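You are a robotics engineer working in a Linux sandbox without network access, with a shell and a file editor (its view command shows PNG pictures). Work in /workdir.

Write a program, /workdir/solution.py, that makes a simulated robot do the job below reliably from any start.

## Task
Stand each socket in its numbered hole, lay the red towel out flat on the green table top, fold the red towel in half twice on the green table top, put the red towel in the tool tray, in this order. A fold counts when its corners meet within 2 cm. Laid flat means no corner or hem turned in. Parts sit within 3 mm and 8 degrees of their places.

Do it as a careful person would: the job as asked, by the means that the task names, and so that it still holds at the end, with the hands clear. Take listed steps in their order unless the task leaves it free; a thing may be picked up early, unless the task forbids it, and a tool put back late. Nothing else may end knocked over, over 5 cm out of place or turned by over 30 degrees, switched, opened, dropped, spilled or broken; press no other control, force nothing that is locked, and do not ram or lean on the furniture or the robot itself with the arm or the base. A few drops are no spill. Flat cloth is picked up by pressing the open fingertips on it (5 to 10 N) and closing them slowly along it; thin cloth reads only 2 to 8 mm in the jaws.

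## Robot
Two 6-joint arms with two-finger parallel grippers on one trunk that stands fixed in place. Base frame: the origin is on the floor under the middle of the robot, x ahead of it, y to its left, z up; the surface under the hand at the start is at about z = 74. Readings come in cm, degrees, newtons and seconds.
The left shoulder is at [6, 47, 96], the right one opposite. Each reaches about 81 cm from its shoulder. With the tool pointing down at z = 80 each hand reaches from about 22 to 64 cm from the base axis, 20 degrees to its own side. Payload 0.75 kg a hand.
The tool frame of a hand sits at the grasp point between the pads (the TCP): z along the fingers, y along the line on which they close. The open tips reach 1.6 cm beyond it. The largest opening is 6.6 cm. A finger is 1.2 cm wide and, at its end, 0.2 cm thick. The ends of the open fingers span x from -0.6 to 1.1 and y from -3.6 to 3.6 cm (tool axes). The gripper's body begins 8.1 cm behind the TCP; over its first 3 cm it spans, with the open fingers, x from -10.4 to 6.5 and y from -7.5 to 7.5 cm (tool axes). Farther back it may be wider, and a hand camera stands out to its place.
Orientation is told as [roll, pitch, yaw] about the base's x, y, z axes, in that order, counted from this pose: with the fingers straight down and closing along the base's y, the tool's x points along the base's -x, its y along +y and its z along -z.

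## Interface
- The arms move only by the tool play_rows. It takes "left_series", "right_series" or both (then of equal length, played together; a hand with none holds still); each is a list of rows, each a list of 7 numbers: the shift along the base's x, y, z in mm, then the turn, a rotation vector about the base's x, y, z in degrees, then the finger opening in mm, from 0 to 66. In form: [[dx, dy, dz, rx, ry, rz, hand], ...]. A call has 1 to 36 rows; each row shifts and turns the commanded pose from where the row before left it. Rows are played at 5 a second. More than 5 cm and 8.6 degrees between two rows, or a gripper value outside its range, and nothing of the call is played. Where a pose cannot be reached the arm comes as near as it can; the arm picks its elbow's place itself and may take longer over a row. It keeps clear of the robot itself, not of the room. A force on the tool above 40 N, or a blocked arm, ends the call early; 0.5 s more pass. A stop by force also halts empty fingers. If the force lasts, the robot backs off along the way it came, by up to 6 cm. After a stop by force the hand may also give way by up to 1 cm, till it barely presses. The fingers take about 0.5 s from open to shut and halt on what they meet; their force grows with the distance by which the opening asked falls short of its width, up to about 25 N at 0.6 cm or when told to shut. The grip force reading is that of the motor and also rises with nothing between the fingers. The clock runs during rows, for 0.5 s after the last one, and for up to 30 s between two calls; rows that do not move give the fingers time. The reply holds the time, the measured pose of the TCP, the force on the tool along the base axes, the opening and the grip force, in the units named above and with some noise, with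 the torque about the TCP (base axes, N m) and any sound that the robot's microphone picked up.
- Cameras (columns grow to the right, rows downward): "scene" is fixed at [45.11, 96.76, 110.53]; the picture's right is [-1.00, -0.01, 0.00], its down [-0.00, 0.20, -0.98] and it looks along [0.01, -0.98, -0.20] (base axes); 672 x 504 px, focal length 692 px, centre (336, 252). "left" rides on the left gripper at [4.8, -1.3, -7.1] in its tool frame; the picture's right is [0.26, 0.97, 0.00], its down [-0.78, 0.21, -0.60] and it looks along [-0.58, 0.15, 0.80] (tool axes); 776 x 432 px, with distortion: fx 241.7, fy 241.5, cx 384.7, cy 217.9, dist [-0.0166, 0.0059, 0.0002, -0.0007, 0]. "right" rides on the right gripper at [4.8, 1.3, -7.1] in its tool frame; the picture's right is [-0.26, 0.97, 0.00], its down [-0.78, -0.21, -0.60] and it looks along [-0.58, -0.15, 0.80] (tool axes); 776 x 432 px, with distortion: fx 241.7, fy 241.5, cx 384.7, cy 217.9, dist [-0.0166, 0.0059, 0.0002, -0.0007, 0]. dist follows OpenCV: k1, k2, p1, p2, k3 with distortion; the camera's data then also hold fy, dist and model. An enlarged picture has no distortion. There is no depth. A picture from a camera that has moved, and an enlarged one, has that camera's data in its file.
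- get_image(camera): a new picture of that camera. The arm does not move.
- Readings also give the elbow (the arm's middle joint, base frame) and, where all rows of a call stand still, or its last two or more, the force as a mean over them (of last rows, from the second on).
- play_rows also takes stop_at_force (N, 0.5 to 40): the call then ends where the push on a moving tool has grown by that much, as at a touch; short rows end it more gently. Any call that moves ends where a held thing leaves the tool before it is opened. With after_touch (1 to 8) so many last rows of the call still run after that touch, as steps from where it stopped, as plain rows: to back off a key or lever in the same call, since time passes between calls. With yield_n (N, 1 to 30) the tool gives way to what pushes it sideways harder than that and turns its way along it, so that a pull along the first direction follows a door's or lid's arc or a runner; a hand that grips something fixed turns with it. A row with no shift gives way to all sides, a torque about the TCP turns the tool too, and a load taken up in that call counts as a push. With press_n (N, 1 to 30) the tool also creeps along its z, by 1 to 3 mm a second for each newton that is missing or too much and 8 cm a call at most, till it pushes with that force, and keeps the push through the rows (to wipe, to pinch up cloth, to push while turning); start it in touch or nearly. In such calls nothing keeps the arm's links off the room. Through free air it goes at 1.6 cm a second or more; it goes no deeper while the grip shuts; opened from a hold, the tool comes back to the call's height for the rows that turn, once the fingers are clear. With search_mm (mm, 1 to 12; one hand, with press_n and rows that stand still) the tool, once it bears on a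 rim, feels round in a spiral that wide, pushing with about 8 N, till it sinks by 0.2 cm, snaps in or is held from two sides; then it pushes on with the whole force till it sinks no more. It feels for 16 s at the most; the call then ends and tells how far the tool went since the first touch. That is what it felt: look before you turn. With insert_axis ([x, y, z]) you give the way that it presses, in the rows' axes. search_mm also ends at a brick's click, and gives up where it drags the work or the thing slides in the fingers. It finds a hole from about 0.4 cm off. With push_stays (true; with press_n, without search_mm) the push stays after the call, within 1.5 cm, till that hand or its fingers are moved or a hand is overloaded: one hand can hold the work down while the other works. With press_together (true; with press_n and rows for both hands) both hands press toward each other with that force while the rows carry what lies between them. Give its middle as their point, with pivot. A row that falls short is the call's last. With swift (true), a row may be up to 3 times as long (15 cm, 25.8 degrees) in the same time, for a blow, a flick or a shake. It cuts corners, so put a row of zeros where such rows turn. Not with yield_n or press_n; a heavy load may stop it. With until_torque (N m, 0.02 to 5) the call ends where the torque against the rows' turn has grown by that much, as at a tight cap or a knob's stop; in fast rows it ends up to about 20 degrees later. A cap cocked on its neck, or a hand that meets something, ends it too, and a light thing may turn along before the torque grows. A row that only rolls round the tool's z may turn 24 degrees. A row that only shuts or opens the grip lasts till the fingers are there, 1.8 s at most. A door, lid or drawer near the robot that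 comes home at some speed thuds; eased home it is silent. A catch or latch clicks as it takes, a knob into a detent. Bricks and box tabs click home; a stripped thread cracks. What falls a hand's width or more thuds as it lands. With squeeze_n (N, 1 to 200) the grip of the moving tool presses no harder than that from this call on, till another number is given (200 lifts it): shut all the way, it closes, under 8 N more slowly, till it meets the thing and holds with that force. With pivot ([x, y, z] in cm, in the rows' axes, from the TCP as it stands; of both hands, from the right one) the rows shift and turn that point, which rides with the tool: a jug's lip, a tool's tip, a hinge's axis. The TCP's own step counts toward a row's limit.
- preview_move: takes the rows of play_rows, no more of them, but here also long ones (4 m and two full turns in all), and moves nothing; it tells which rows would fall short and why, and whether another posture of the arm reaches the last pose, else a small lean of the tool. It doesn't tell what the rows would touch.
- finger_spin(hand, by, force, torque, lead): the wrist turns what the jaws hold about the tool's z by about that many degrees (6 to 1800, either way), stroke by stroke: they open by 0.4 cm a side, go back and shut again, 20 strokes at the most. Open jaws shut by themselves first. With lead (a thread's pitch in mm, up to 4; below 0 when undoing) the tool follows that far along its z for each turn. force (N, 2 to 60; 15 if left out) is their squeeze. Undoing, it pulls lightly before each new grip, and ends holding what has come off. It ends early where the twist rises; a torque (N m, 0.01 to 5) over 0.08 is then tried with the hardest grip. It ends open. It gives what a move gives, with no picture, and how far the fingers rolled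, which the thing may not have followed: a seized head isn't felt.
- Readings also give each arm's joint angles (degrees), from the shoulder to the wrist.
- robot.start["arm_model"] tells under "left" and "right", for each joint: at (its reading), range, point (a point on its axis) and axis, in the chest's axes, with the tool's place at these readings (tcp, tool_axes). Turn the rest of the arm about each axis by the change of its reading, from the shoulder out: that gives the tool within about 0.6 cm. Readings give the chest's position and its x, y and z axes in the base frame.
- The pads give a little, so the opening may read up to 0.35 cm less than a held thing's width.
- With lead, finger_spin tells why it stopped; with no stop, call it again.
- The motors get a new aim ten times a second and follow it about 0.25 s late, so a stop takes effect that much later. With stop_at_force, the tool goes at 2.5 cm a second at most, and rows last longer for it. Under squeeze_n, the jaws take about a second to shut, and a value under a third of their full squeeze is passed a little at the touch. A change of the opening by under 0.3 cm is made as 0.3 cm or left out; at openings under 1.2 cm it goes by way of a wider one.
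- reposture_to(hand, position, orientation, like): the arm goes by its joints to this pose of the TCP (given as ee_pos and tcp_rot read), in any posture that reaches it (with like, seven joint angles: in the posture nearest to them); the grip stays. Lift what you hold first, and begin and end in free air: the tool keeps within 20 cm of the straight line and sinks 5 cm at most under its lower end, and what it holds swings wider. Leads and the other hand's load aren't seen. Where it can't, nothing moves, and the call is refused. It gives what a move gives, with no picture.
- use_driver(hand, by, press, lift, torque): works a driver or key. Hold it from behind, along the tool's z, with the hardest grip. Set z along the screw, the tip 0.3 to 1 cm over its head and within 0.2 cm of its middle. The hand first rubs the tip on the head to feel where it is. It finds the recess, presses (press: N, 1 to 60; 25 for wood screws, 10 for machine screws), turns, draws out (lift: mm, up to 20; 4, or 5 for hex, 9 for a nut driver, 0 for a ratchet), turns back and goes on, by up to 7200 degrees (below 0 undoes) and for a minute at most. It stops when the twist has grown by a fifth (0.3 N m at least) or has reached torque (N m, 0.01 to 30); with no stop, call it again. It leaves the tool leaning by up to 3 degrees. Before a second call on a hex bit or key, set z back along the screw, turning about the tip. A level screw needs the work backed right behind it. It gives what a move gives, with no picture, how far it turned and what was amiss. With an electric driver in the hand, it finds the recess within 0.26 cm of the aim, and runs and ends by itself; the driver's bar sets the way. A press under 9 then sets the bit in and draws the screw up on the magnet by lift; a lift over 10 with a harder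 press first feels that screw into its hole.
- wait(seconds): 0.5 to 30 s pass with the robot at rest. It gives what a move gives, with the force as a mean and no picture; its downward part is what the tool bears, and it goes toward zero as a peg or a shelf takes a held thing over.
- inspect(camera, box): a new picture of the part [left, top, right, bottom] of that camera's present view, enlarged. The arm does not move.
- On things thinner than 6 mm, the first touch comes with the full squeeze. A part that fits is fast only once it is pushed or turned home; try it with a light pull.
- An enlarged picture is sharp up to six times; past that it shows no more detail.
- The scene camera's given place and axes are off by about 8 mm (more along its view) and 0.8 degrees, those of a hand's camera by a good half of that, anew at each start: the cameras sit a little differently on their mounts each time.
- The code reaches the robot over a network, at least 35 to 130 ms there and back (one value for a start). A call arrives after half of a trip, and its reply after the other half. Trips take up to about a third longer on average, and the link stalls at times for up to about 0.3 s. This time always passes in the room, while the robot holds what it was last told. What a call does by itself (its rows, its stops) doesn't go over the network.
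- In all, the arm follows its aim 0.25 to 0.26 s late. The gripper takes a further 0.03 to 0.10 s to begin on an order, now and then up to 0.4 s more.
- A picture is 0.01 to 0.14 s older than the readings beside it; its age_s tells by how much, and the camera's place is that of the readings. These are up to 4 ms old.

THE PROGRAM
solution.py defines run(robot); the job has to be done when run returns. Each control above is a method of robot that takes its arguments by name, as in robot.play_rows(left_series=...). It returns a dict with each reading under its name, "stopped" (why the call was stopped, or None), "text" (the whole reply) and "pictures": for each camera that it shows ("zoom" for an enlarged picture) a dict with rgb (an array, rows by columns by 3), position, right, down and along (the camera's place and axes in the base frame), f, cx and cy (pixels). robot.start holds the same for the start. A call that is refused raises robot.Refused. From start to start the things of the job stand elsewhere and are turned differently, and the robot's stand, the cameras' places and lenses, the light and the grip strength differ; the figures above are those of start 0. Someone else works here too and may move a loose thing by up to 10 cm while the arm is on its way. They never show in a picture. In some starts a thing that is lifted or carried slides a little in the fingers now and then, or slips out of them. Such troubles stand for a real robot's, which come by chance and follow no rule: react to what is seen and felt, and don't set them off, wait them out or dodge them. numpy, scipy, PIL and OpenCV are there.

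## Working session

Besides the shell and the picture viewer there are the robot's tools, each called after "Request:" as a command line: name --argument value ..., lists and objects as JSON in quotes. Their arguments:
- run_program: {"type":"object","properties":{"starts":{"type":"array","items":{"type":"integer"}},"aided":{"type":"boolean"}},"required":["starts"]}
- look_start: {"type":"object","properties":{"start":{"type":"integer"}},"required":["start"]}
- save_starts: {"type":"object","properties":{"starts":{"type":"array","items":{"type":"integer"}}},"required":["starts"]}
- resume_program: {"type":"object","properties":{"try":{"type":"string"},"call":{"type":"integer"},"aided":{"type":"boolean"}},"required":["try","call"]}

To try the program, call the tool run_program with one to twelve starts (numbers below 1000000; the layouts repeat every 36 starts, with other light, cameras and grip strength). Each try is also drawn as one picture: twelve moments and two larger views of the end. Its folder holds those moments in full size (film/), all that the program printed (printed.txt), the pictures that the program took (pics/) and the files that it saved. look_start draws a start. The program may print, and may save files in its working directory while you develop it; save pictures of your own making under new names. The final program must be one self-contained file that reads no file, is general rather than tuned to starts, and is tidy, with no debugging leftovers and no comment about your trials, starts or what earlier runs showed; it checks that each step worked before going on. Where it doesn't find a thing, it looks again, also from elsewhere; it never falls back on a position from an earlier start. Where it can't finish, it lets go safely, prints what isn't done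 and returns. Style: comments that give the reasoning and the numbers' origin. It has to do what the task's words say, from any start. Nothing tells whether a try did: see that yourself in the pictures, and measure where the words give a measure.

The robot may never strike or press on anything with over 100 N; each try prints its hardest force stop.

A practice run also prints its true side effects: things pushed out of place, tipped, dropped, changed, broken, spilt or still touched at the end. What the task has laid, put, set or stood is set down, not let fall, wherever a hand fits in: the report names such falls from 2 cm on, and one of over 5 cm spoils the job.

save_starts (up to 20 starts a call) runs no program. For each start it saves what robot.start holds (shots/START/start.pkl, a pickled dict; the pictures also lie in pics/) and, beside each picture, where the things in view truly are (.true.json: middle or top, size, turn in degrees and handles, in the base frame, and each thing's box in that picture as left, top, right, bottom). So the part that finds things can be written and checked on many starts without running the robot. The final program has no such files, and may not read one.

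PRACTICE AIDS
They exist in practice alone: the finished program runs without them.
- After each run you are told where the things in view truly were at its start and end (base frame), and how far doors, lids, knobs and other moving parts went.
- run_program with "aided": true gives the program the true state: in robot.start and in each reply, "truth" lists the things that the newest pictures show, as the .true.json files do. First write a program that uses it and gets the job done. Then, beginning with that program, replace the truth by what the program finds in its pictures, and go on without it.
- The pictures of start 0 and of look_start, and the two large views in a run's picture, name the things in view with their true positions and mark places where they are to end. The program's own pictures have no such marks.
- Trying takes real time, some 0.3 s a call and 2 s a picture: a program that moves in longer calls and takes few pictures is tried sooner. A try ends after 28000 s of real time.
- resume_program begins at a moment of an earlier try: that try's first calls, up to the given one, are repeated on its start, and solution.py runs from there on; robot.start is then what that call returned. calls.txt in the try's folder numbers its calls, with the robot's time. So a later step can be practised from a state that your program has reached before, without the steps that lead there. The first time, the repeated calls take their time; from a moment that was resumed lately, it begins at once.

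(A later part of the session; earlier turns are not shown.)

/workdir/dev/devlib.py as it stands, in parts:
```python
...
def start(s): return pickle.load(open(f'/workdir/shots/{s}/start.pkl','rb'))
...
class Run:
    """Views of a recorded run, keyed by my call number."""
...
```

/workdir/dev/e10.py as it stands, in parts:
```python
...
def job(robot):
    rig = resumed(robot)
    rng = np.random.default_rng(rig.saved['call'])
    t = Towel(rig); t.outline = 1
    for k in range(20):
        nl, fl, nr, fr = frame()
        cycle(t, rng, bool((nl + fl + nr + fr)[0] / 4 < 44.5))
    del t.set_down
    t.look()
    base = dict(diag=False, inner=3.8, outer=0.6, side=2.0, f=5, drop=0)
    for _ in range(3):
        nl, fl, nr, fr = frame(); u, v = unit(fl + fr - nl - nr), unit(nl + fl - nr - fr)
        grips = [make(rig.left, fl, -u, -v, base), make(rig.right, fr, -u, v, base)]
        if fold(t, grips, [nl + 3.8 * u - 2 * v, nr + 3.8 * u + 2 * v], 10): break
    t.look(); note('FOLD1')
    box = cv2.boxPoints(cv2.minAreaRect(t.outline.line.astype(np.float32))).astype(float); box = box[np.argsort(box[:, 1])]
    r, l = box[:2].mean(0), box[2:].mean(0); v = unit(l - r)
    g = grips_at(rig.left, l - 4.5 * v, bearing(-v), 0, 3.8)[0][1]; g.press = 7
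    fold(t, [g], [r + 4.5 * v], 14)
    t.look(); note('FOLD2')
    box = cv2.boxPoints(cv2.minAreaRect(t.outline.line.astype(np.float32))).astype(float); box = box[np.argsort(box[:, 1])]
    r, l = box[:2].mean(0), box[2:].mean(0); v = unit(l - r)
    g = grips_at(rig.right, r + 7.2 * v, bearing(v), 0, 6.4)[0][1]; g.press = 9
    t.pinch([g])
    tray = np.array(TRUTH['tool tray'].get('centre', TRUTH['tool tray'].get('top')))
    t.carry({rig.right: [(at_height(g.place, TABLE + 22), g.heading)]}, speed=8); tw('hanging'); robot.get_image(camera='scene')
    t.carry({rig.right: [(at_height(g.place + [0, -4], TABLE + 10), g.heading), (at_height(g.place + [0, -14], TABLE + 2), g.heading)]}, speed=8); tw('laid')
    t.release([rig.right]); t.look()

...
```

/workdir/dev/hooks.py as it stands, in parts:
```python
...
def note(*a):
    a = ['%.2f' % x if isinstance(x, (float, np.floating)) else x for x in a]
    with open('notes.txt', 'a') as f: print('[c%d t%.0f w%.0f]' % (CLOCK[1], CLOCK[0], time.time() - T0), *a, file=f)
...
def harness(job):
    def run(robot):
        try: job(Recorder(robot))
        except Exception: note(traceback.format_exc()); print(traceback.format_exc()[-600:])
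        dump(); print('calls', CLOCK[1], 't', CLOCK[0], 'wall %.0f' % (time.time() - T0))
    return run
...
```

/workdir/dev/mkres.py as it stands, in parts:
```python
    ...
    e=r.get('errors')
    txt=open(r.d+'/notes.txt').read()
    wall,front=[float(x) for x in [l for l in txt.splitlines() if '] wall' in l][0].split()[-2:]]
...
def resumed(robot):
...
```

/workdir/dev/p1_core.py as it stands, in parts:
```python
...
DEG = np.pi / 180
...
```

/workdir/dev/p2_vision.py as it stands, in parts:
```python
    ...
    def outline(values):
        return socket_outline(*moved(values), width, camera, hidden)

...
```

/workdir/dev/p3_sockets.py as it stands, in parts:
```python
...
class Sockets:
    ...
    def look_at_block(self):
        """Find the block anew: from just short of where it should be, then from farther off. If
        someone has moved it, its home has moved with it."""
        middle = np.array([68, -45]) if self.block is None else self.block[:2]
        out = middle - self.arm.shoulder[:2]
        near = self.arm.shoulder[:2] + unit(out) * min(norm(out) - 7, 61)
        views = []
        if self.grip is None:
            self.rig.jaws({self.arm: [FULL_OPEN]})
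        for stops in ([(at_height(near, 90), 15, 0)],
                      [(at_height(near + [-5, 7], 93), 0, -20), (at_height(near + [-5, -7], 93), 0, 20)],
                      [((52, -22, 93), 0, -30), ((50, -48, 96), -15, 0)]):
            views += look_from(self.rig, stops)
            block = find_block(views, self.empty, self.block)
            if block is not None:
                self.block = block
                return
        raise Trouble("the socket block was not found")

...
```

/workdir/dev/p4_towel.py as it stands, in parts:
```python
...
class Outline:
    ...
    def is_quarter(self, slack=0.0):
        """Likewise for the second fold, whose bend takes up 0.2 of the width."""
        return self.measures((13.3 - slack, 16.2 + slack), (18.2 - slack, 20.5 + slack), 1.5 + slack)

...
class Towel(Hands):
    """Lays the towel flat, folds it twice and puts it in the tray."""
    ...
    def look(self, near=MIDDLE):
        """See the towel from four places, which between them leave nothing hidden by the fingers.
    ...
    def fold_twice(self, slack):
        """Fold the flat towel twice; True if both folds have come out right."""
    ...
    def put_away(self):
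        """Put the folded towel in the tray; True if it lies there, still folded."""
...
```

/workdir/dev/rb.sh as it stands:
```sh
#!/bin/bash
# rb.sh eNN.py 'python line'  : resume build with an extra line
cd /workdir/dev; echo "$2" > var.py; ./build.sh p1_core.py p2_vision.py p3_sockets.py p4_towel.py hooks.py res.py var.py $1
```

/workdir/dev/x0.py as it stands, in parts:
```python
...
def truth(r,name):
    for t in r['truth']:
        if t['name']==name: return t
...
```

```bash
cd /workdir/dev && cat p1_core.py
```

```text
"""Sockets into their block; then the towel: laid flat, folded twice and put in the tray.

Lengths are in cm in the base frame and angles in radians, unless a name says otherwise.
"""
import itertools

import cv2
import numpy as np
from scipy import ndimage, optimize
from scipy.spatial.transform import Rotation

TABLE = 74.0                  # height of the table top (robot description)
UP = np.array([0.0, 0.0, 1.0])
DEG = np.pi / 180
FULL_OPEN = 6.6               # largest opening of the jaws
TIP = 1.6                     # the fingertips reach this far beyond the TCP


class Trouble(Exception):
    """A step cannot be done; the message says which."""


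# ---------------------------------------------------------------------------- geometry

def turn(vector):
    """Rotation matrix of a rotation vector."""
    return cv2.Rodrigues(np.asarray(vector, float))[0]


def turn_of(matrix):
    """Rotation vector of a rotation matrix."""
    return Rotation.from_matrix(matrix).as_rotvec()


def about_y(angle):
    c, s = np.cos(angle), np.sin(angle)
    return np.array([[c, 0, s], [0, 1, 0], [-s, 0, c]])


def about_z(angle):
    c, s = np.cos(angle), np.sin(angle)
    return np.array([[c, -s, 0], [s, c, 0], [0, 0, 1]])


def hand_axes(heading, tilt=0.0):
    """Tool axes with level jaws, the fingers leaning from straight down by tilt toward heading."""
    return about_z(heading) @ about_y(np.pi - tilt)


def wrap(angle):
    return (angle + np.pi) % (2 * np.pi) - np.pi


def norm(vector):
    return np.linalg.norm(vector, axis=-1)


def unit(vector):
    return vector / np.maximum(norm(vector), 1e-9)[..., None]


def direction(angle):
    return np.array([np.cos(angle), np.sin(angle)])


def bearing(vector):
    return np.arctan2(vector[1], vector[0])


def left_of(vector):
    return np.array([-vector[1], vector[0]])


def at_height(points, z):
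    """Points of the plan view (x, y), given the height z."""
    points = np.asarray(points, float)[..., :2]
    return np.concatenate([points, np.full(points.shape[:-1] + (1,), z)], -1)


def between(a, b, share):
    """The pose that lies this share of the way from pose a to pose b; a pose is (place, axes)."""
    return a[0] + share * (b[0] - a[0]), turn(share * turn_of(b[1] @ a[1].T)) @ a[1]


# ---------------------------------------------------------------------------- arms

# Link lengths and the crank in the upper arm, from the joint points of arm_model.
UPPER_ARM, FOREARM, HAND, CRANK = 30.585, 30.0, 19.97, 11.23 * DEG
MOVING_JOINTS = [0, 1, 3, 4, 5, 6]      # the third of the seven joints that are read is a dummy
# Half the dead band of each joint: a joint that turns back stands still until its aim has moved
# by twice this. Measured by stepping the tool to and fro and comparing aim and reading.
DEAD_BAND = np.array([0.12, 0.5, 0.45, 0.05, 0.12, 0.05]) * DEG
# To lift the arm, the shoulder needs this much more for each cm that the hand is out.
LIFT_BAND = np.array([0, 0.03, 0, 0, 0, 0]) * DEG
# Corners of the hand in the tool's axes, from the robot description: the bases of the fingers,
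# the bracket on its back, the camera, and the wrist.
HAND_CORNERS = np.array([[x, side * y, z] for side in (-1, 1) for x, y, z in (
    (-1.5, 7.0, -8.1), (1.5, 7.0, -8.1), (-1.5, 7.0, -11.1), (1.5, 7.0, -11.1), (-10.4, 2.5, -8.1),
    (-10.4, 2.5, -13.0), (6.5, 3.5, -7.0), (6.5, 3.5, -11.1), (4.0, 4.0, -22.0), (-4.0, 4.0, -22.0))])
# The same parts as balls of 4 cm radius, for keeping the two hands apart.
HAND_BALLS = np.array([[0, 0, -1], [0, 3.5, -9.5], [0, -3.5, -9.5], [-7, 0, -10.5], [3, 0, -9], [0, 0, -15], [0, 0, -20]])


def hand_points(pose, opening):
    """Points that mark out the hand, on lines from its two fingertips (which come first) to its corners."""
    tips = np.array([[0, side * opening / 2, TIP] for side in (-1, 1)] * 10)
    return pose[0] + np.linspace(tips, HAND_CORNERS, 6).reshape(-1, 3) @ pose[1].T


class Arm:
    """Kinematics of one arm. Its joint readings are off by constant angles, and its camera sits
    a little off its given place; calibrate() finds both, and all poses here are true ones."""

    def __init__(self, name, start):
        model = start["arm_model"][name]
        self.name = name
        self.side = 1 if name == "left" else -1
        self.shoulder = np.array(model["point"][1]) + start["chest position"]
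        self.range = np.array(model["range"])[MOVING_JOINTS] * DEG
        # The left arm counts its three rolling joints the other way round.
        self.signs = np.array([-self.side, 1, 1, -self.side, 1, -self.side])
        self.read = np.array(model["at"])[MOVING_JOINTS] * DEG * self.signs
        place, axes = self.forward(self.read)
        picture = start["pictures"][name]
        self.given_mount = (axes.T @ (picture["position"] - place), axes.T @ picture_axes(picture))
        self.balance = colour_balance(picture["rgb"])
        self.errors = np.zeros(12)      # joint offsets, then shift and turn of the camera
        self.lead = np.zeros(6)         # how far each joint's aim is ahead of the joint
        self.asked = FULL_OPEN
        self.opening = start[name + "_opening"]
        self.squeeze = 0.0
        self.force = np.zeros(3)  # dev

    def forward(self, q):
        upper, fore = q[1] + CRANK, q[1] + q[2]
        out = UPPER_ARM * np.sin(upper) + FOREARM * np.sin(fore)
        up = UPPER_ARM * np.cos(upper) + FOREARM * np.cos(fore)
        axes = about_z(q[0]) @ about_y(fore) @ about_z(q[3]) @ about_y(q[4]) @ about_z(q[5])
        wrist = self.shoulder + [out * np.cos(q[0]), out * np.sin(q[0]), up]
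        return wrist + HAND * axes[:, 2], axes

    def inverse(self, pose, near=None):
        """Joint angles with the elbow up; a pose out of reach gives a straight elbow."""
        place, axes = pose
        wrist = place - HAND * axes[:, 2] - self.shoulder
        span = norm(wrist)
        bend = np.arccos(np.clip((span ** 2 - UPPER_ARM ** 2 - FOREARM ** 2)
                                 / (2 * UPPER_ARM * FOREARM), -1, 1))
        upper = (np.arctan2(np.hypot(wrist[0], wrist[1]), wrist[2])
                 - np.arctan2(FOREARM * np.sin(bend), UPPER_ARM + FOREARM * np.cos(bend)))
        waist = bearing(wrist)
        m = (about_z(waist) @ about_y(upper + bend)).T @ axes
        q = np.array([waist, upper - CRANK, bend + CRANK, np.arctan2(m[1, 2], m[0, 2]),
                      np.arccos(np.clip(m[2, 2], -1, 1)), np.arctan2(m[2, 1], -m[2, 0])])
        if near is None:
            return q
        # The wrist has a second, flipped posture; an arm under way stays in the nearer one.
        flipped = q * [1, 1, 1, 1, -1, 1] + [0, 0, 0, np.pi, 0, np.pi]
        return near + min(wrap(q - near), wrap(flipped - near), key=norm)

    def margin(self, pose):
        """The angle by which the joints stay inside their useful ranges at this pose. The elbow
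        keeps 14 degrees off straight and the wrist 15, as small steps need large turns there."""
        q = self.inverse(pose) - self.errors[:6]
        low, high = self.range.T.copy()
        low[2], low[4] = CRANK + 14 * DEG, 15 * DEG
        low[3], high[3] = -100 * DEG, 100 * DEG
        return min((q - low).min(), (high - q).min()) - 2 * DEG

    def pose(self):
        return self.forward(self.read + self.errors[:6])

    def tip(self):
        place, axes = self.pose()
        return place + TIP * axes[:, 2]

    def camera(self, read, errors=None):
        errors = self.errors if errors is None else errors
        place, axes = self.forward(read + errors[:6])
        shift, mount = self.given_mount
        return place + axes @ (shift + errors[6:9]), axes @ turn(errors[9:]) @ mount

    def radial(self, point):
        """The heading from the shoulder to a point."""
        return bearing(np.asarray(point)[:2] - self.shoulder[:2])

    def within_band(self, lead, joints):
        out = norm(self.forward(joints)[0][:2] - self.shoulder[:2])
        return np.clip(lead, -DEAD_BAND - LIFT_BAND * out, DEAD_BAND)

    def take(self, reply, aim=None):
        """Note a reply's readings. aim: the last row's joint angles and their lead."""
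        name = self.name
        axes = Rotation.from_euler("xyz", reply[name + "_tcp_rot"], degrees=True).as_matrix()
        coarse = np.array(reply[name + "_joint angles"])[MOVING_JOINTS] * DEG * self.signs
        fine = self.inverse((np.array(reply[name + "_ee_pos"]), axes @ hand_axes(0)), coarse)
        # The pose is read more finely than the joints, but fixes them badly near a singularity.
        read = fine if np.abs(fine - coarse).max() < 0.4 * DEG else coarse
        joints, lead = aim or (self.read, self.lead)
        # A joint that has followed its aim is at the edge of its band, wherever it came to rest.
        followed = (read - self.read) * np.sign(lead) > 0.15 * DEG
        lead = np.where(followed & (np.abs(lead) >= DEAD_BAND), lead, joints + lead - read)
        if "commanded pose is now the measured one" in (reply.get("stopped") or ""):
            lead = np.zeros(6)
        self.lead, self.read = self.within_band(lead, read), read
        self.opening, self.squeeze = reply[name + "_opening"], reply[name + "_gripper_force"]
        self.force = np.array(reply[name + "_wrist_force"])  # dev

    def rows(self, poses):
        """Rows that lead through these poses, each joint's aim led across its dead band."""
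        path = [self.read]
        for pose in poses:
            path.append(self.inverse(pose, path[-1] + self.errors[:6]) - self.errors[:6])
        # A joint is worth leading across its band only where it has a tenth of a degree to go.
        moving = np.ptp(path, axis=0) > 0.1 * DEG
        lead, rows = self.lead, []
        before = self.forward(self.read + lead)
        for joints, goal in zip(path, path[1:]):
            lead = self.within_band(lead + 20 * moving * (goal - joints), goal)
            after = self.forward(goal + lead)
            rows.append((np.r_[10 * (after[0] - before[0]), turn_of(after[1] @ before[1].T) / DEG], (goal, lead)))
            before = after
        return rows

    def steered(self, point, target, axes):
        """The pose near axes that takes a point of the hand (in the tool's axes) to target with
        the elbow still. In a short way down the elbow hardly turns, so its dead band would show in
        full as a side step; the wrist, with half the band and half the lever, stands in for it."""
        joints = self.read + self.errors[:6]

        def pose(steps):
            return self.forward(joints + np.insert(steps, 2, 0))

        def misfit(steps):
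            place, turned = pose(steps)
            return np.r_[(place + turned @ point - target) / 0.01, turn_of(turned @ axes.T) / DEG]

        return pose(optimize.least_squares(misfit, np.zeros(5)).x)

    def dipped(self, pose, depth):
        """The pose that lies depth lower by a turn of the shoulder alone."""
        return self.forward(self.inverse(pose) + [0, depth / norm(pose[0][:2] - self.shoulder[:2]), 0, 0, 0, 0])

    def by_joints(self, goal):
        """Waypoints to a pose on which every joint turns evenly, so that the wrist is never straight."""
        start = self.pose()
        poses = map(self.forward, np.linspace(self.inverse(start), self.inverse(goal), 5)[1:])
        return [(at_height(place, max(place[2], min(start[0][2], goal[0][2]))), axes) for place, axes in poses]


class Rig:
    """The robot: moves, grips and pictures, all in true poses."""

    def __init__(self, robot):
        self.robot = robot
        self.left, self.right = Arm("left", robot.start), Arm("right", robot.start)
        self.arms = (self.left, self.right)
        self.wall = -np.inf             # y of the wall at the table's right end, once it is seen
        self.front = None               # x of the table's near edge, likewise

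    def wall_gap(self, pose):
        return (pose[0] + HAND_CORNERS @ pose[1].T)[:, 1].min() - self.wall

    def fits(self, arm, *poses):
        """How freely an arm takes these poses: its least margin, where a cm beyond the first to
        the wall counts like 5 degrees in a joint. Below zero it cannot take them."""
        return min(min(arm.margin(pose), (self.wall_gap(pose) - 1) * 5 * DEG) for pose in poses)

    @staticmethod
    def hand_gap(left, right):
        a, b = (place + HAND_BALLS @ axes.T for place, axes in (left, right))
        return norm(a[:, None] - b).min() - 8

    def way(self, start, goal, height):
        """Waypoints that rise to height, cross over, keeping off the wall, and come down."""
        ends = [(at_height(place, max(place[2], height)), axes) for place, axes in (start, goal)]
        across = [between(*ends, share) for share in np.linspace(0, 1, 7)]
        across[1:-1] = [(place + [0, max(0, 1.5 - self.wall_gap((place, axes))), 0], axes) for place, axes in across[1:-1]]
        return across + [goal]

    def travel(self, arm, goal, height=84.0, **options):
        return self.go(arm, *self.way(arm.pose(), goal, height), **options)

    def play(self, rows, openings, **options):
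        """Play rows ({arm: [(step, aim), ...]}) with an opening for each; True if none stopped."""
        count = len(next(iter(rows.values())))
        for first in range(0, count, 36):
            part = slice(first, first + 36)
            series = {arm.name + "_series": [[*map(float, step), 10 * float(opening)] for
                                             (step, _), opening in zip(rows[arm][part], openings[arm][part])]
                      for arm in rows}
            reply = self.robot.play_rows(**series, **options)
            for arm in self.arms:
                arm.take(reply, rows[arm][part][-1][1] if arm in rows else None)
            for arm in rows:
                arm.asked = openings[arm][part][-1]
            if reply["stopped"]:
                return False
        return True

    def move(self, paths, speed=16.0, openings=None, rest=0, **options):
        """Move arms together along their waypoints ({arm: [pose, ...]}, equally many), at up to
        speed (cm/s), easing in and out; then stand for rest rows."""
        paths = {arm: [arm.pose()] + list(path) for arm, path in paths.items()}
        # Legs are timed by the slower hand; 30 degrees a second stays inside a row's limit.
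        legs = np.max([[max(norm(b[0] - a[0]) / speed, norm(turn_of(b[1] @ a[1].T)) / (30 * DEG))
                        for a, b in zip(path, path[1:])] for path in paths.values()], axis=0)
        marks = np.r_[0, np.cumsum(legs + 1e-6)]
        count = int(np.ceil(marks[-1] * 5))
        pace = np.ones(1) if count <= 1 else np.r_[0.5, np.ones(count - 1), 0.35]
        where = np.interp(np.cumsum(pace) / pace.sum() * marks[-1], marks, np.arange(len(marks)))
        where = np.r_[where, np.full(rest, where[-1])]
        legs = np.minimum(where.astype(int), len(marks) - 2)
        rows = {arm: arm.rows([between(path[i], path[i + 1], w - i) for i, w in zip(legs, where)])
                for arm, path in paths.items()}
        rows = within_row_limits(rows)
        count = len(next(iter(rows.values())))
        openings = {arm: [(openings or {}).get(arm, arm.asked)] * count for arm in paths}
        return self.play(rows, openings, **options)

    def go(self, arm, *path, opening=None, **options):
        return self.move({arm: path}, openings=None if opening is None else {arm: opening}, **options)

    def settle(self, goals, within=0.15, tries=3):
        """Correct what friction left of the last move, until each TCP is at its goal."""
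        for _ in range(tries):
            off = {arm: [goal] for arm, goal in goals.items() if norm(arm.pose()[0] - goal[0]) > within}
            if not off:
                return True
            self.move(off, speed=5)
        return all(norm(arm.pose()[0] - goal[0]) <= 2 * within for arm, goal in goals.items())

    def jaws(self, openings, **options):
        """Stand still and take the jaws through these openings ({arm: [cm, ...]})."""
        rows = {arm: [(np.zeros(6), None)] * len(steps) for arm, steps in openings.items()}
        return self.play(rows, openings, **options)

    def unwind(self, arm, pose):
        """If an arm's wrist has flipped over, go to a pose in the usual posture."""
        if abs(arm.read[3]) > 120 * DEG or arm.read[4] < 0:
            joints = arm.inverse(pose) - arm.errors[:6]
            place, axes = arm.forward(joints)
            reply = self.robot.reposture_to(
                hand=arm.name, position=place.tolist(), like=np.insert(joints * arm.signs / DEG, 2, 0).tolist(),
                orientation=Rotation.from_matrix(axes @ hand_axes(0).T).as_euler("xyz", degrees=True).tolist())
            for each in self.arms:
                each.take(reply)

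    def look(self, arm):
        return View(self.robot.get_image(camera=arm.name)["pictures"][arm.name], arm)


def within_row_limits(rows):
    """Split the rows that would pass the limit of 5 cm and 8.6 degrees."""
    split = {arm: [] for arm in rows}
    for group in zip(*rows.values()):
        parts = 1 + int(max(max(norm(step[:3]) / 49, norm(step[3:]) / 8.5) for step, _ in group))
        for arm, (step, aim) in zip(rows, group):
            split[arm] += [(step / parts, aim)] * parts
    return split


# ---------------------------------------------------------------------------- pictures

def picture_axes(picture):
    u, _, vt = np.linalg.svd(np.array([picture["right"], picture["down"], picture["along"]]).T)
    return u @ vt


def hsv(rgb):
    """Hue in degrees (-180 to 180, red at 0), saturation and brightness (0 to 1)."""
    smooth = cv2.GaussianBlur(rgb.astype(np.float32) / 255, (0, 0), 0.7)
    hue, saturation, value = cv2.split(cv2.cvtColor(smooth, cv2.COLOR_RGB2HSV))
    return np.where(hue > 180, hue - 360, hue), saturation, value


def colour_balance(rgb):
    """Gains that undo a camera's colour cast, by giving the table top one fixed green."""
    hue, saturation, value = hsv(rgb)
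    table = (hue > 75) & (saturation > 0.2) & (value > 0.15)
    if table.mean() < 0.01:
        return np.ones(3)
    return np.array([0.70, 1.0, 0.76]) / np.median(rgb[table] / np.maximum(rgb[table][:, 1:2], 1), axis=0)


class Plan:
    """A grid over the table, onto which pictures are redrawn as if seen from straight above.
    Rows run along x and columns along y."""

    def __init__(self, low, high, cell):
        self.low, self.cell = np.array(low, float), cell
        self.points = np.stack(np.meshgrid(np.arange(low[0], high[0], cell),
                                           np.arange(low[1], high[1], cell), indexing="ij"), -1)

    @classmethod
    def around(cls, centre, radius, cell):
        return cls(np.asarray(centre)[:2] - radius, np.asarray(centre)[:2] + radius, cell)

    def place(self, row_column):
        return self.low + self.cell * np.asarray(row_column, float)

    def sample(self, image, points):
        index = (np.asarray(points)[..., :2] - self.low) / self.cell
        return ndimage.map_coordinates(image.astype(np.float32), np.moveaxis(index, -1, 0), order=1)


class View:
    """A hand camera's picture. It keeps the joint readings, so its pose follows the calibration."""

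    def __init__(self, picture, arm):
        self.arm, self.rgb, self.opening = arm, picture["rgb"], arm.opening
        self.focal = np.array([picture["f"], picture.get("fy", picture["f"])])
        self.centre = np.array([picture["cx"], picture["cy"]])
        self.dist = np.array(picture.get("dist", np.zeros(5)), float)
        self.read = arm.read

    def pose(self):
        return self.arm.camera(self.read)

    def pixels(self, points):
        """Where points appear; those behind the camera are put far outside the picture."""
        place, axes = self.pose()
        local = (points - place) @ axes
        depth = np.maximum(local[..., 2], 1e-3)
        x, y = local[..., 0] / depth, local[..., 1] / depth
        r2 = np.minimum(x * x + y * y, 6)
        k1, k2, p1, p2, k3 = self.dist
        gain = 1 + r2 * (k1 + r2 * (k2 + r2 * k3))
        bent = np.stack([x * gain + 2 * p1 * x * y + p2 * (r2 + 2 * x * x),
                         y * gain + 2 * p2 * x * y + p1 * (r2 + 2 * y * y)], -1)
        return np.where(local[..., 2:] > 0.5, bent * self.focal + self.centre, -1e4)

    def sights(self, pixels):
        """Lines of sight through pixels, in the camera's axes, with depth 1."""
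        matrix = np.array([[self.focal[0], 0, self.centre[0]], [0, self.focal[1], self.centre[1]], [0, 0, 1]])
        flat = cv2.undistortPoints(np.array(pixels, float).reshape(-1, 1, 2), matrix, self.dist)
        return at_height(flat.reshape(-1, 2), 1.0)

    def from_above(self, plan, z, image=None):
        """The picture (or an image of its size) redrawn on the level z."""
        pixels = self.pixels(at_height(plan.points, z)).astype(np.float32)
        return cv2.remap(self.rgb if image is None else image, pixels, None, cv2.INTER_LINEAR)

    def sees(self, plan, z, slant):
        """Which points of a plan lie no farther out than slant times the camera's height over z."""
        camera = self.pose()[0]
        return norm(plan.points - camera[:2]) < slant * (camera[2] - z)

    def colours(self):
        return hsv(self.rgb * self.arm.balance)

    def green(self):
        hue, saturation, value = self.colours()
        return ((hue > 75) | (hue < -175)) & (saturation > 0.16) & (value > 0.07)

    def red(self):
        hue, saturation, value = self.colours()
        return (hue > -25) & (hue < 17) & (saturation > 0.35) & (value > 0.06)


def disc(radius):
    size = 2 * int(round(radius)) + 1
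    return cv2.getStructuringElement(cv2.MORPH_ELLIPSE, (size, size))


# ---------------------------------------------------------------------------- calibration

def table_marks(view):
    """Stains of the table top in a view: their places, lines of sight and SIFT descriptors."""
    camera = view.pose()[0]
    # Beyond 2.4 times the camera's height (25 degrees above the table) the stains smear.
    reach = min(2.4 * (camera[2] - TABLE), 50)
    plan = Plan.around(camera, reach, 0.15)
    green = view.from_above(plan, TABLE, view.green().astype(np.uint8))
    green = cv2.morphologyEx(green, cv2.MORPH_CLOSE, disc(3)) & (norm(plan.points - camera[:2]) < reach)
    green = cv2.erode(green, disc(4))
    weight = green.astype(np.float32)
    light = np.log(view.from_above(plan, TABLE)[..., 1].astype(np.float32) + 5)
    # Taking out the local mean takes out shadows and the exposure.
    light -= cv2.blur(light * weight, (35, 35)) / (cv2.blur(weight, (35, 35)) + 1e-3)
    image = np.clip(128 + 400 * light * weight, 0, 255).astype(np.uint8)
    keys, descriptors = cv2.SIFT_create(1200, contrastThreshold=0.02).detectAndCompute(image, green)
    if len(keys) < 12:
        return None
    places = plan.place([key.pt[::-1] for key in keys])
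    return places, view.sights(view.pixels(at_height(places, TABLE))), descriptors


def shared_marks(a, b):
    """Lines of sight of up to 60 stains that two views both show."""
    pairs = np.array([(m.queryIdx, m.trainIdx) for m, n in cv2.BFMatcher().knnMatch(a[2], b[2], k=2)
                      if m.distance < 0.8 * n.distance]).reshape(-1, 2)
    # 6 degrees of error in both views part a stain's two places by less than 14 cm.
    pairs = pairs[norm(a[0][pairs[:, 0]] - b[0][pairs[:, 1]]) < 14]
    if len(pairs) < 12:
        return None
    _, good = cv2.findHomography(a[0][pairs[:, 0]], b[0][pairs[:, 1]], cv2.RANSAC, 0.25)
    if good is None or good.sum() < 12:
        return None
    pairs = pairs[good.ravel() > 0]
    pairs = pairs[np.linspace(0, len(pairs) - 1, min(60, len(pairs))).astype(int)]
    return a[1][pairs[:, 0]], b[1][pairs[:, 1]]


class Calibration:
    """Finds both arms' errors: with the right ones, every stain of the table top lies at one and
    the same place in all pictures that show it."""

    # Expected sizes of the errors, from the robot description: joints, camera shift, camera turn.
    SPREAD = np.tile([3 * DEG] * 6 + [0.6] * 3 + [0.5 * DEG] * 3, 2)

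    def __init__(self, rig):
        self.arms, self.views, self.marks, self.links = rig.arms, [], [], []
        self.doubt = np.diag(self.SPREAD ** 2)

    def add(self, view):
        marks = table_marks(view)
        if marks is None:
            return
        for other, known in enumerate(self.marks):
            shared = shared_marks(marks, known)
            if shared is not None:
                self.links.append((len(self.views), other, *shared))
        self.views.append(view)
        self.marks.append(marks)

    def misfit(self, errors):
        """In pixels, how far each stain seen in one view falls from where the other view has it."""
        own = dict(zip(self.arms, errors.reshape(2, 12)))
        poses = [view.arm.camera(view.read, own[view.arm]) for view in self.views]
        misses = []
        for i, j, a, b in self.links:
            for (p, axes), (q, other_axes), here, there in ((poses[i], poses[j], a, b), (poses[j], poses[i], b, a)):
                rays = here @ axes.T
                local = (p + rays * (TABLE - p[2]) / rays[:, 2:] - q) @ other_axes
                misses.append(local[:, :2] / local[:, 2:] - there[:, :2])
        return np.concatenate(misses) * self.views[0].focal[0]

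    def solve(self):
        """Gauss-Newton steps that trust large misses less and less; gives the median miss."""
        if not self.links:
            return np.inf
        errors = np.concatenate([arm.errors for arm in self.arms])
        for _ in range(10):
            miss = self.misfit(errors)
            scale = max(1.0, 2 * np.median(norm(miss)))
            weight = np.repeat(1 / (1 + (norm(miss) / scale) ** 2), 2)
            slopes = np.array([(self.misfit(errors + step) - miss).ravel() / 1e-3
                               for step in np.diag(1e-3 * self.SPREAD)])
            normal = (slopes * weight) @ slopes.T + np.eye(24)
            step = np.linalg.solve(normal, slopes @ (weight * miss.ravel()) + errors / self.SPREAD)
            errors = errors - step * self.SPREAD
            if np.abs(step).max() < 0.01:
                break
        for arm, own in zip(self.arms, errors.reshape(2, 12)):
            arm.errors = own
        self.doubt = np.linalg.inv(normal) * np.outer(self.SPREAD, self.SPREAD)
        return np.median(norm(self.misfit(errors)))
```

```bash
cd /workdir/dev && python3 mkres.py 042_start143:190 042_start138:224 && python3 - <<'E'
from devlib import *
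r=Run('042_start138')
for k in ('socket block','tool tray'):
    print(k, {a:b for a,b in r.truth[222][k].items() if a!='box'})
E
cat > e31.py <<'E'
from p4_towel import *  # dev
from hooks import *  # dev

def job(robot):
    rig = resumed(robot)
    tr = rig.saved['truth']
    tray = np.array([*tr['tool tray']['centre'][:2], tr['tool tray']['yaw'] * DEG])
    block = np.array([*tr['socket block']['centre'][:2], tr['socket block']['yaw'] * DEG, 76.6, 0, 0])
    t = Towel(rig, tray, block); t.limit = robot.start['t'] + 260
    t.look()
    try:
        ok = t.fold_twice(0); note('FOLDED', ok)
        if ok or t.outline.is_quarter(2): note('PUT', t.put_away())
    finally:
        print('\n'.join(l.split('] ', 1)[1][:150].rstrip() for l in open('notes.txt') if len(l.split()) > 3 and l.split()[3] in ('MEET', 'STOPPED', 'RIM', 'UNDER', 'TAKEN', 'LAID', 'ARC', 'STOWED', 'OUTLINE', 'FOLDED', 'PUT', 'KEY')))

run = harness(job)
E
./rb.sh e31.py 'V=0'
```

```text
042_start143:190 188 279.6 [[29.1, -17.9, 74.1], [58.3, -17.2, 74.5], [58.1, 21.9, 74.1], [28.7, 20.8, 74.1]]
042_start138:224 222 301.7 [[29.4, -15.5, 74.1], [58.3, -16.0, 74.1], [60.0, 22.8, 75.2], [30.8, 23.4, 74.1]]
socket block {'name': 'socket block', 'centre': [71.2, -47.6, 75.3], 'size': [24.0, 6.2, 2.6], 'yaw': -145.0, 'tilt': 0, 'foot_top_z': [74.0, 76.6]}
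tool tray {'name': 'tool tray', 'centre': [40.5, -48.0, 75.1], 'size': [28.5, 22.5, 2.2], 'yaw': -89.0, 'tilt': 0, 'foot_top_z': [74.0, 76.2]}
2407 lines
```

Request:
resume_program --try "042_start138" --call 222 --aided true

```text
start 138: the program ran to its end; ended at 319 s after 13 calls; force stops 0; side effects: none; picture: runs/052_start138/film.png
truly, at the start (base frame, cm): socket block middle [73.4, -47.4, 75.3], turned -149.0 degrees; thirteen millimetre socket middle [45.6, -54.9, 76.3], turned -89.0 degrees; seventeen millimetre socket middle [34.9, -39.5, 76.3], turned -89.0 degrees; nineteen millimetre socket middle [40.5, -47.5, 76.3], turned -89.0 degrees; twenty-two millimetre socket middle [35.1, -55.0, 76.3], turned -89.0 degrees; twenty-seven millimetre socket middle [45.4, -39.9, 76.3], turned -89.0 degrees; red towel middle [49.6, -17.1, 75.7], its own corners [[45.0, -16.1, 74.1], [45.7, -28.9, 77.6], [56.9, -27.4, 74.1], [55.6, -3.6, 74.1]], 30% lying open; green table top top [60.0, 7.7, 74.0], turned 90.0 degrees; tray top [40.5, -48.0, 74.4], turned -89.0 degrees; tool tray middle [40.5, -48.0, 75.1], turned -89.0 degrees
truly, at the end (base frame, cm): socket block middle [71.2, -47.6, 75.3], turned -145.0 degrees; thirteen millimetre socket middle [79.6, -42.7, 76.9], turned -25.0 degrees; seventeen millimetre socket middle [76.2, -45.1, 76.9], turned -37.0 degrees; nineteen millimetre socket middle [72.6, -47.6, 76.9], turned -139.0 degrees; twenty-two millimetre socket middle [68.7, -50.3, 76.9], turned -28.0 degrees; twenty-seven millimetre socket middle [64.4, -53.3, 76.9], turned -69.0 degrees; red towel middle [44.7, 3.5, 74.1], its own corners [[29.4, -15.5, 74.1], [58.3, -16.0, 74.1], [60.0, 22.8, 75.2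], [30.8, 23.4, 74.1]], 99% lying open; green table top top [60.0, 7.7, 74.0], turned 90.0 degrees; tray top [40.5, -48.0, 74.4], turned -89.0 degrees; tool tray middle [40.5, -48.0, 75.1], turned -89.0 degrees
OUTLINE area 1150 middle [44.22  3.36] [29.35 29.05] [39.21 39.77] 0.85 0
Traceback (most recent call last):
  File "solution.py", line 2364, in run
    try: job(Recorder(robot))
         ~~~^^^^^^^^^^^^^^^^^
  File "solution.py", line 2402, in job
    ok = t.fold_twice(0); note('FOLDED', ok)
  File "solution.py", line 2297, in fold_twice
    self.count_round()
    ~~~~~~~~~~~~~~~~^^
  File "solution.py", line 2274, in count_round
    if CLOCK[0] > self.limit: raise Trouble('time')  # dev
                              ^^^^^^^^^^^^^^^^^^^^^
<run_path>.Trouble: time

calls 13 t 318.9 wall 675
```

```bash
cd /workdir/dev && sed -i "s/t.limit = robot.start\['t'\] + 260/t.limit = 560/" e31.py && ./rb.sh e31.py 'V=0'
```

```text
2407 lines
```

Request:
resume_program --try "042_start138" --call 222 --aided true

```text
start 138: the program ran to its end; ended at 362 s after 35 calls; force stops 0; side effects: none; picture: runs/053_start138/film.png
truly, at the start (base frame, cm): socket block middle [73.4, -47.4, 75.3], turned -149.0 degrees; thirteen millimetre socket middle [45.6, -54.9, 76.3], turned -89.0 degrees; seventeen millimetre socket middle [34.9, -39.5, 76.3], turned -89.0 degrees; nineteen millimetre socket middle [40.5, -47.5, 76.3], turned -89.0 degrees; twenty-two millimetre socket middle [35.1, -55.0, 76.3], turned -89.0 degrees; twenty-seven millimetre socket middle [45.4, -39.9, 76.3], turned -89.0 degrees; red towel middle [49.6, -17.1, 75.7], its own corners [[45.0, -16.1, 74.1], [45.7, -28.9, 77.6], [56.9, -27.4, 74.1], [55.6, -3.6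, 74.1]], 30% lying open; green table top top [60.0, 7.7, 74.0], turned 90.0 degrees; tray top [40.5, -48.0, 74.4], turned -89.0 degrees; tool tray middle [40.5, -48.0, 75.1], turned -89.0 degrees
truly, at the end (base frame, cm): socket block middle [71.2, -47.6, 75.3], turned -145.0 degrees; thirteen millimetre socket middle [79.6, -42.7, 76.9], turned -25.0 degrees; seventeen millimetre socket middle [76.2, -45.1, 76.9], turned -37.0 degrees; nineteen millimetre socket middle [72.6, -47.6, 76.9], turned -139.0 degrees; twenty-two millimetre socket middle [68.7, -50.3, 76.9], turned -28.0 degrees; twenty-seven millimetre socket middle [64.4, -53.3, 76.9], turned -69.0 degrees; red towel middle [40.5, -17.2, 74.5], its own corners [[33.1, -35.5, 77.2], [33.6, -35.7, 76.4], [34.1, 2.7, 74.1], [34.0, 2.4, 74.2]], 51% lying open; green table top top [60.0, 7.7, 74.0], turned 90.0 degrees; tray top [40.5, -48.0, 74.4], turned -89.0 degrees; tool tray middle [40.5, -48.0, 75.1], turned -89.0 degrees
OUTLINE area 1148 middle [44.22  3.33] [29.3  29.04] [39.25 39.66] 0.77 0
OUTLINE area 524 middle [ 41.05 -18.86] [15.15 15.05] [38.3  39.72] 6.16 None
MEET fold1 a [-0.5  0.2] [-0.1 -0.3] b [ -0.9 -37.9] [ -0.5 -38.4] max 38.40 z [77.2 76.4 74.1 74.2]
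FOLDED False
calls 35 t 361.8 wall 203
```

```bash
cd /workdir/dev && cat t_pic.py | head -30; ls ../runs/053_start138/pics | tail -12; tail -22 ../runs/053_start138/notes.txt | cut -c1-220
```

```text
# usage: t_pic.py COLS W run:call[,call] ...  raw pictures at these get_image calls (or ranges a-b); env CROP=l,t,r,b
from t_out import *
ims=[];lab=[]; cols=int(sys.argv[1]); W=int(sys.argv[2])
for a in sys.argv[3:]:
    n,cs=a.split(':'); n=n.replace('_','_start'); r=Run(n); sel=[]
    for c in cs.split(','):
        if '-' in c: lo,hi=map(int,c.split('-')); sel+=[k for k in r.files if lo<=k<=hi]
        else: sel.append(next(k for k in r.files if k>=int(c)))
    for c in sel:
        im=cv2.imread(r.files[c])
        if os.environ.get('CROP'): l,t,rr,b=map(int,os.environ['CROP'].split(',')); im=im[t:b,l:rr]
        elif im.shape[1]!=776: im=cv2.resize(im[100:100+374],(776,432))
        ims.append(im.copy()); lab.append('%s c%d %s'%(n.replace('start',''),c,r.log[c][1]['camera']))
mont(ims,'/workdir/v/a.jpg',cols,W,lab)
273_left.json
273_left.png
274_right.json
274_right.png
291_left.json
291_left.png
292_right.json
292_right.png
294_left.json
294_left.png
295_right.json
295_right.png
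[c0 t0 w2] RESUMED 042_start138 222
[c0 t0 w2] wall -64.50 24.75
[c6 t308 w15] OUTLINE area 1148 middle [44.22  3.33] [29.3  29.04] [39.25 39.66] 0.77 0
[c6 t308 w15] seen 75.30 [[29.4, -15.5, 74.1], [58.3, -16.0, 74.1], [60.0, 22.8, 75.2], [30.8, 23.4, 74.1]] 0.99
[c13 t319 w33] find_tray [ 40.1  -48.1    1.57] 1.20
[c13 t319 w33] FOLD1 True
[c21 t337 w82] pinch ('left', -91, 0, 0.24, 0.24, 32.0) ('right', 88, 0, 0.24, 0.24, 31.9) 7.00 [(0.24, 32.0)] [(0.24, 31.9)]
[c21 t337 w82] pinched 76.70 [[31.8, -15.9, 74.1], [56.6, -16.3, 74.1], [58.4, 23.1, 74.1], [33.1, 23.5, 74.1]] 0.89
[c22 t340 w103] up 92.60 [[43.0, -16.0, 78.0], [44.5, -15.7, 78.1], [46.3, 23.4, 78.0], [46.0, 23.0, 78.1]] 0.13
[c23 t344 w130] hanging 90.80 [[20.3, -37.0, 76.3], [21.5, -36.7, 76.3], [22.6, 2.4, 75.5], [21.8, 2.0, 75.7]] 0.12
[c25 t350 w167] down 79.80 [[33.0, -35.6, 77.2], [33.5, -35.8, 76.2], [34.1, 2.7, 74.1], [34.0, 2.5, 74.2]] 0.44
[c28 t355 w188] left 77.30 [[33.1, -35.5, 77.2], [33.6, -35.7, 76.4], [34.1, 2.7, 74.1], [34.0, 2.4, 74.2]] 0.51
[c35 t362 w203] OUTLINE area 524 middle [ 41.05 -18.86] [15.15 15.05] [38.3  39.72] 6.16 None
[c35 t362 w203] seen 77.30 [[33.1, -35.5, 77.2], [33.6, -35.7, 76.4], [34.1, 2.7, 74.1], [34.0, 2.4, 74.2]] 0.51
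[c35 t362 w203] MEET fold1 a [-0.5  0.2] [-0.1 -0.3] b [ -0.9 -37.9] [ -0.5 -38.4] max 38.40 z [77.2 76.4 74.1 74.2]
[c35 t362 w203] FOLDED False
```

View /workdir/runs/053_start138/film.png

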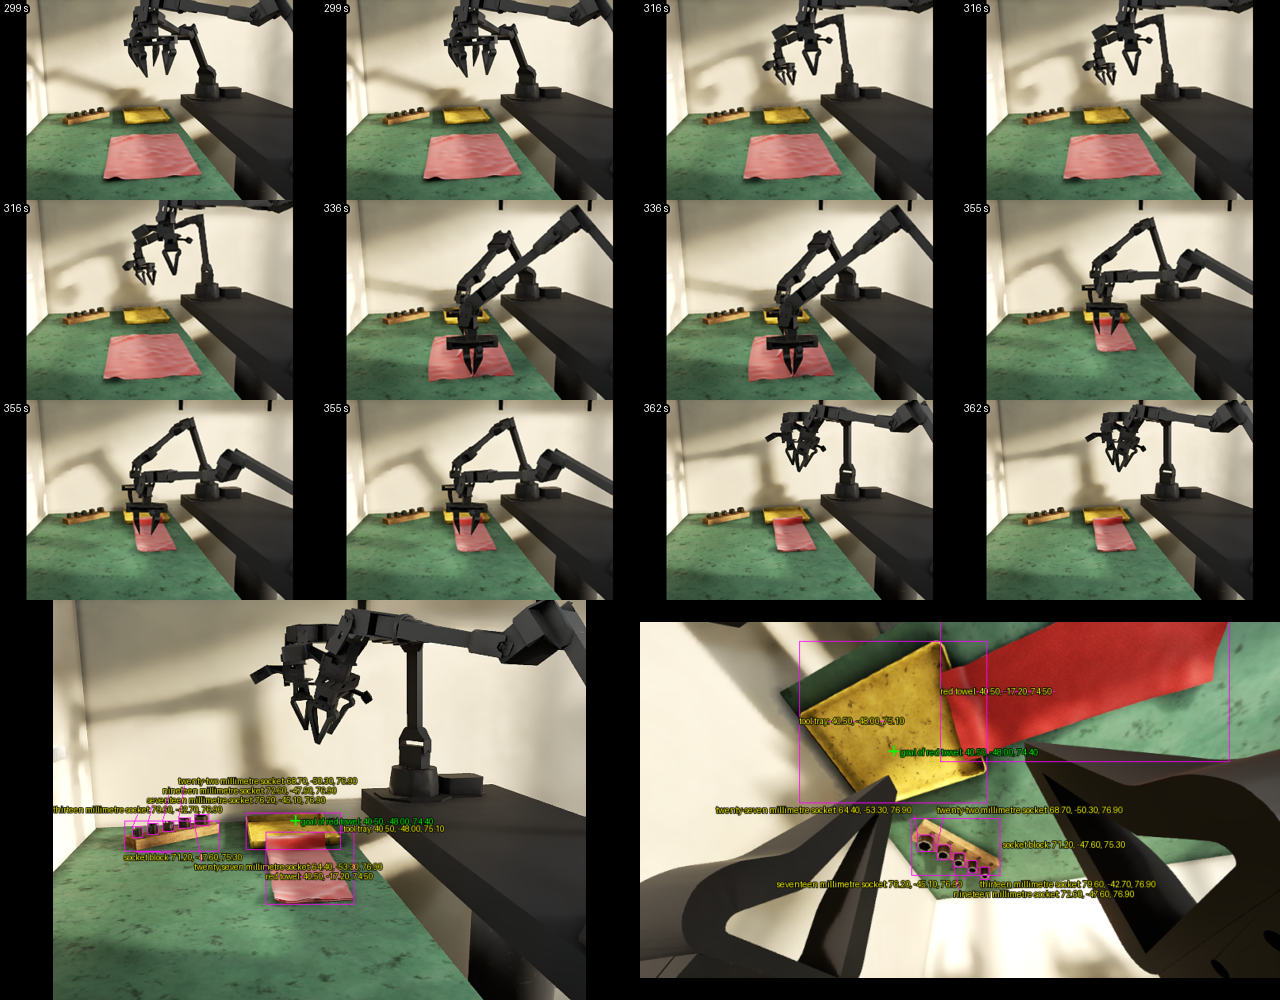

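```bash
cd /workdir/dev && cat t_o2.py; cat devlib.py | head -70; python3 t_pic.py 2 640 053_138:30-35
```

```text
# usage: t_o2.py COLS run:call[,call..] ...   (outline at or after the call)
from t_out import *
ims=[];lab=[]; cols=int(sys.argv[1]); rad=float(os.environ.get('RAD',27))
for a in sys.argv[2:]:
    n,cs=a.split(':'); n=n.replace('_','_start'); r=Run(n); O=outlines(r)
    if '-' in cs: lo,hi=map(int,cs.split('-')); sel=[x for x in O if lo<=x[0]<=hi]
    else: sel=[next(x for x in O if x[0]>=int(c)) for c in cs.split(',')]
    for c,views in sel:
        o=Outline(views); im,px=top(views,o.middle,rad,cell=rad/270)
        if not os.environ.get('NOLINE'): cv2.polylines(im,[px(o.line)],True,(255,255,255),1)
        t=r.truth[c].get('red towel')
        if t:
            for i,p in enumerate(t['own_corners']):
                q=tuple(int(a) for a in px(p)); cv2.circle(im,q,3,(255,255,0),-1); cv2.putText(im,str(i),(q[0]+4,q[1]+7),0,0.7,(255,255,0),2)
        ims.append(im); lab.append('%s c%d a%d'%(n.replace('start',''),c,o.area))
mont(ims,'/workdir/v/a.jpg',cols,min(540,1600//cols),lab)
import pickle, numpy as np, cv2, json, glob, os
def loadpic(f):
    d=json.load(open(f[:-4]+'.json')); d={k:(np.array(v,float) if isinstance(v,list) else v) for k,v in d.items()}
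    d['rgb']=cv2.imread(f)[:,:,::-1].copy(); return d
def start(s): return pickle.load(open(f'/workdir/shots/{s}/start.pkl','rb'))
class Fake:
    def __init__(s,st): s.start=st
def true(s):
    th={}
    for c in ('scene','right','left'):
        for t in json.load(open(f'/workdir/shots/{s%36}/pics/000_{c}.true.json'))['things']: th[t['name']]=t
    return th
class Run:
    """Views of a recorded run, keyed by my call number."""
    def __init__(s,name,core=None):
        import p1_core as C
        d='/workdir/runs/'+name; s.d=d
        s.log=pickle.load(open(d+'/log.pkl','rb')); s.state={k:v for k,v in pickle.load(open(d+'/state.pkl','rb')).items()}
        st=s.log[0][2]
        if 'arm_model' not in st or len(st.get('pictures',{}))<3: st=pickle.loads([v for k,v in s.state.items() if k[1]=='start'][0])
        s.rig=C.Rig(Fake(st)); s.V={}; s.truth={}; s.pose={}; T={t['name']:t for t in st.get('truth',[])}
        fs=sorted((f for f in glob.glob(d+'/pics/*.png') if '/000_' not in f),key=lambda f:int(os.path.basename(f).split('_')[0]))
        n=sum(1 for x in s.log[1:] if x[0] in('get_image','inspect')); fs=fs[len(fs)-n:]; s.files={}
        for c,(n,a,r) in enumerate(s.log):
            if c==0: continue
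            T=dict(T); T.update({t['name']:t for t in r.get('truth',[])}); s.truth[c]=T
            if n in('get_image','inspect'):
                f=fs[len(s.files)]; s.files[c]=f
                if a['camera']!='scene': s.V[c]=C.View(loadpic(f),getattr(s.rig,a['camera']))
            elif 'left_ee_pos' in r:
                for arm in s.rig.arms: arm.take(r)
        s.errors()
    def get(s,tag,upto=1e9):
        k=[k for k in s.state if k[1]==tag and k[0]<=upto]
        return pickle.loads(s.state[max(k)]) if k else None
    def errors(s,upto=1e9):
        e=s.get('errors',upto)
        if e is not None:
            for a,x in zip(s.rig.arms,e): a.errors=x
```

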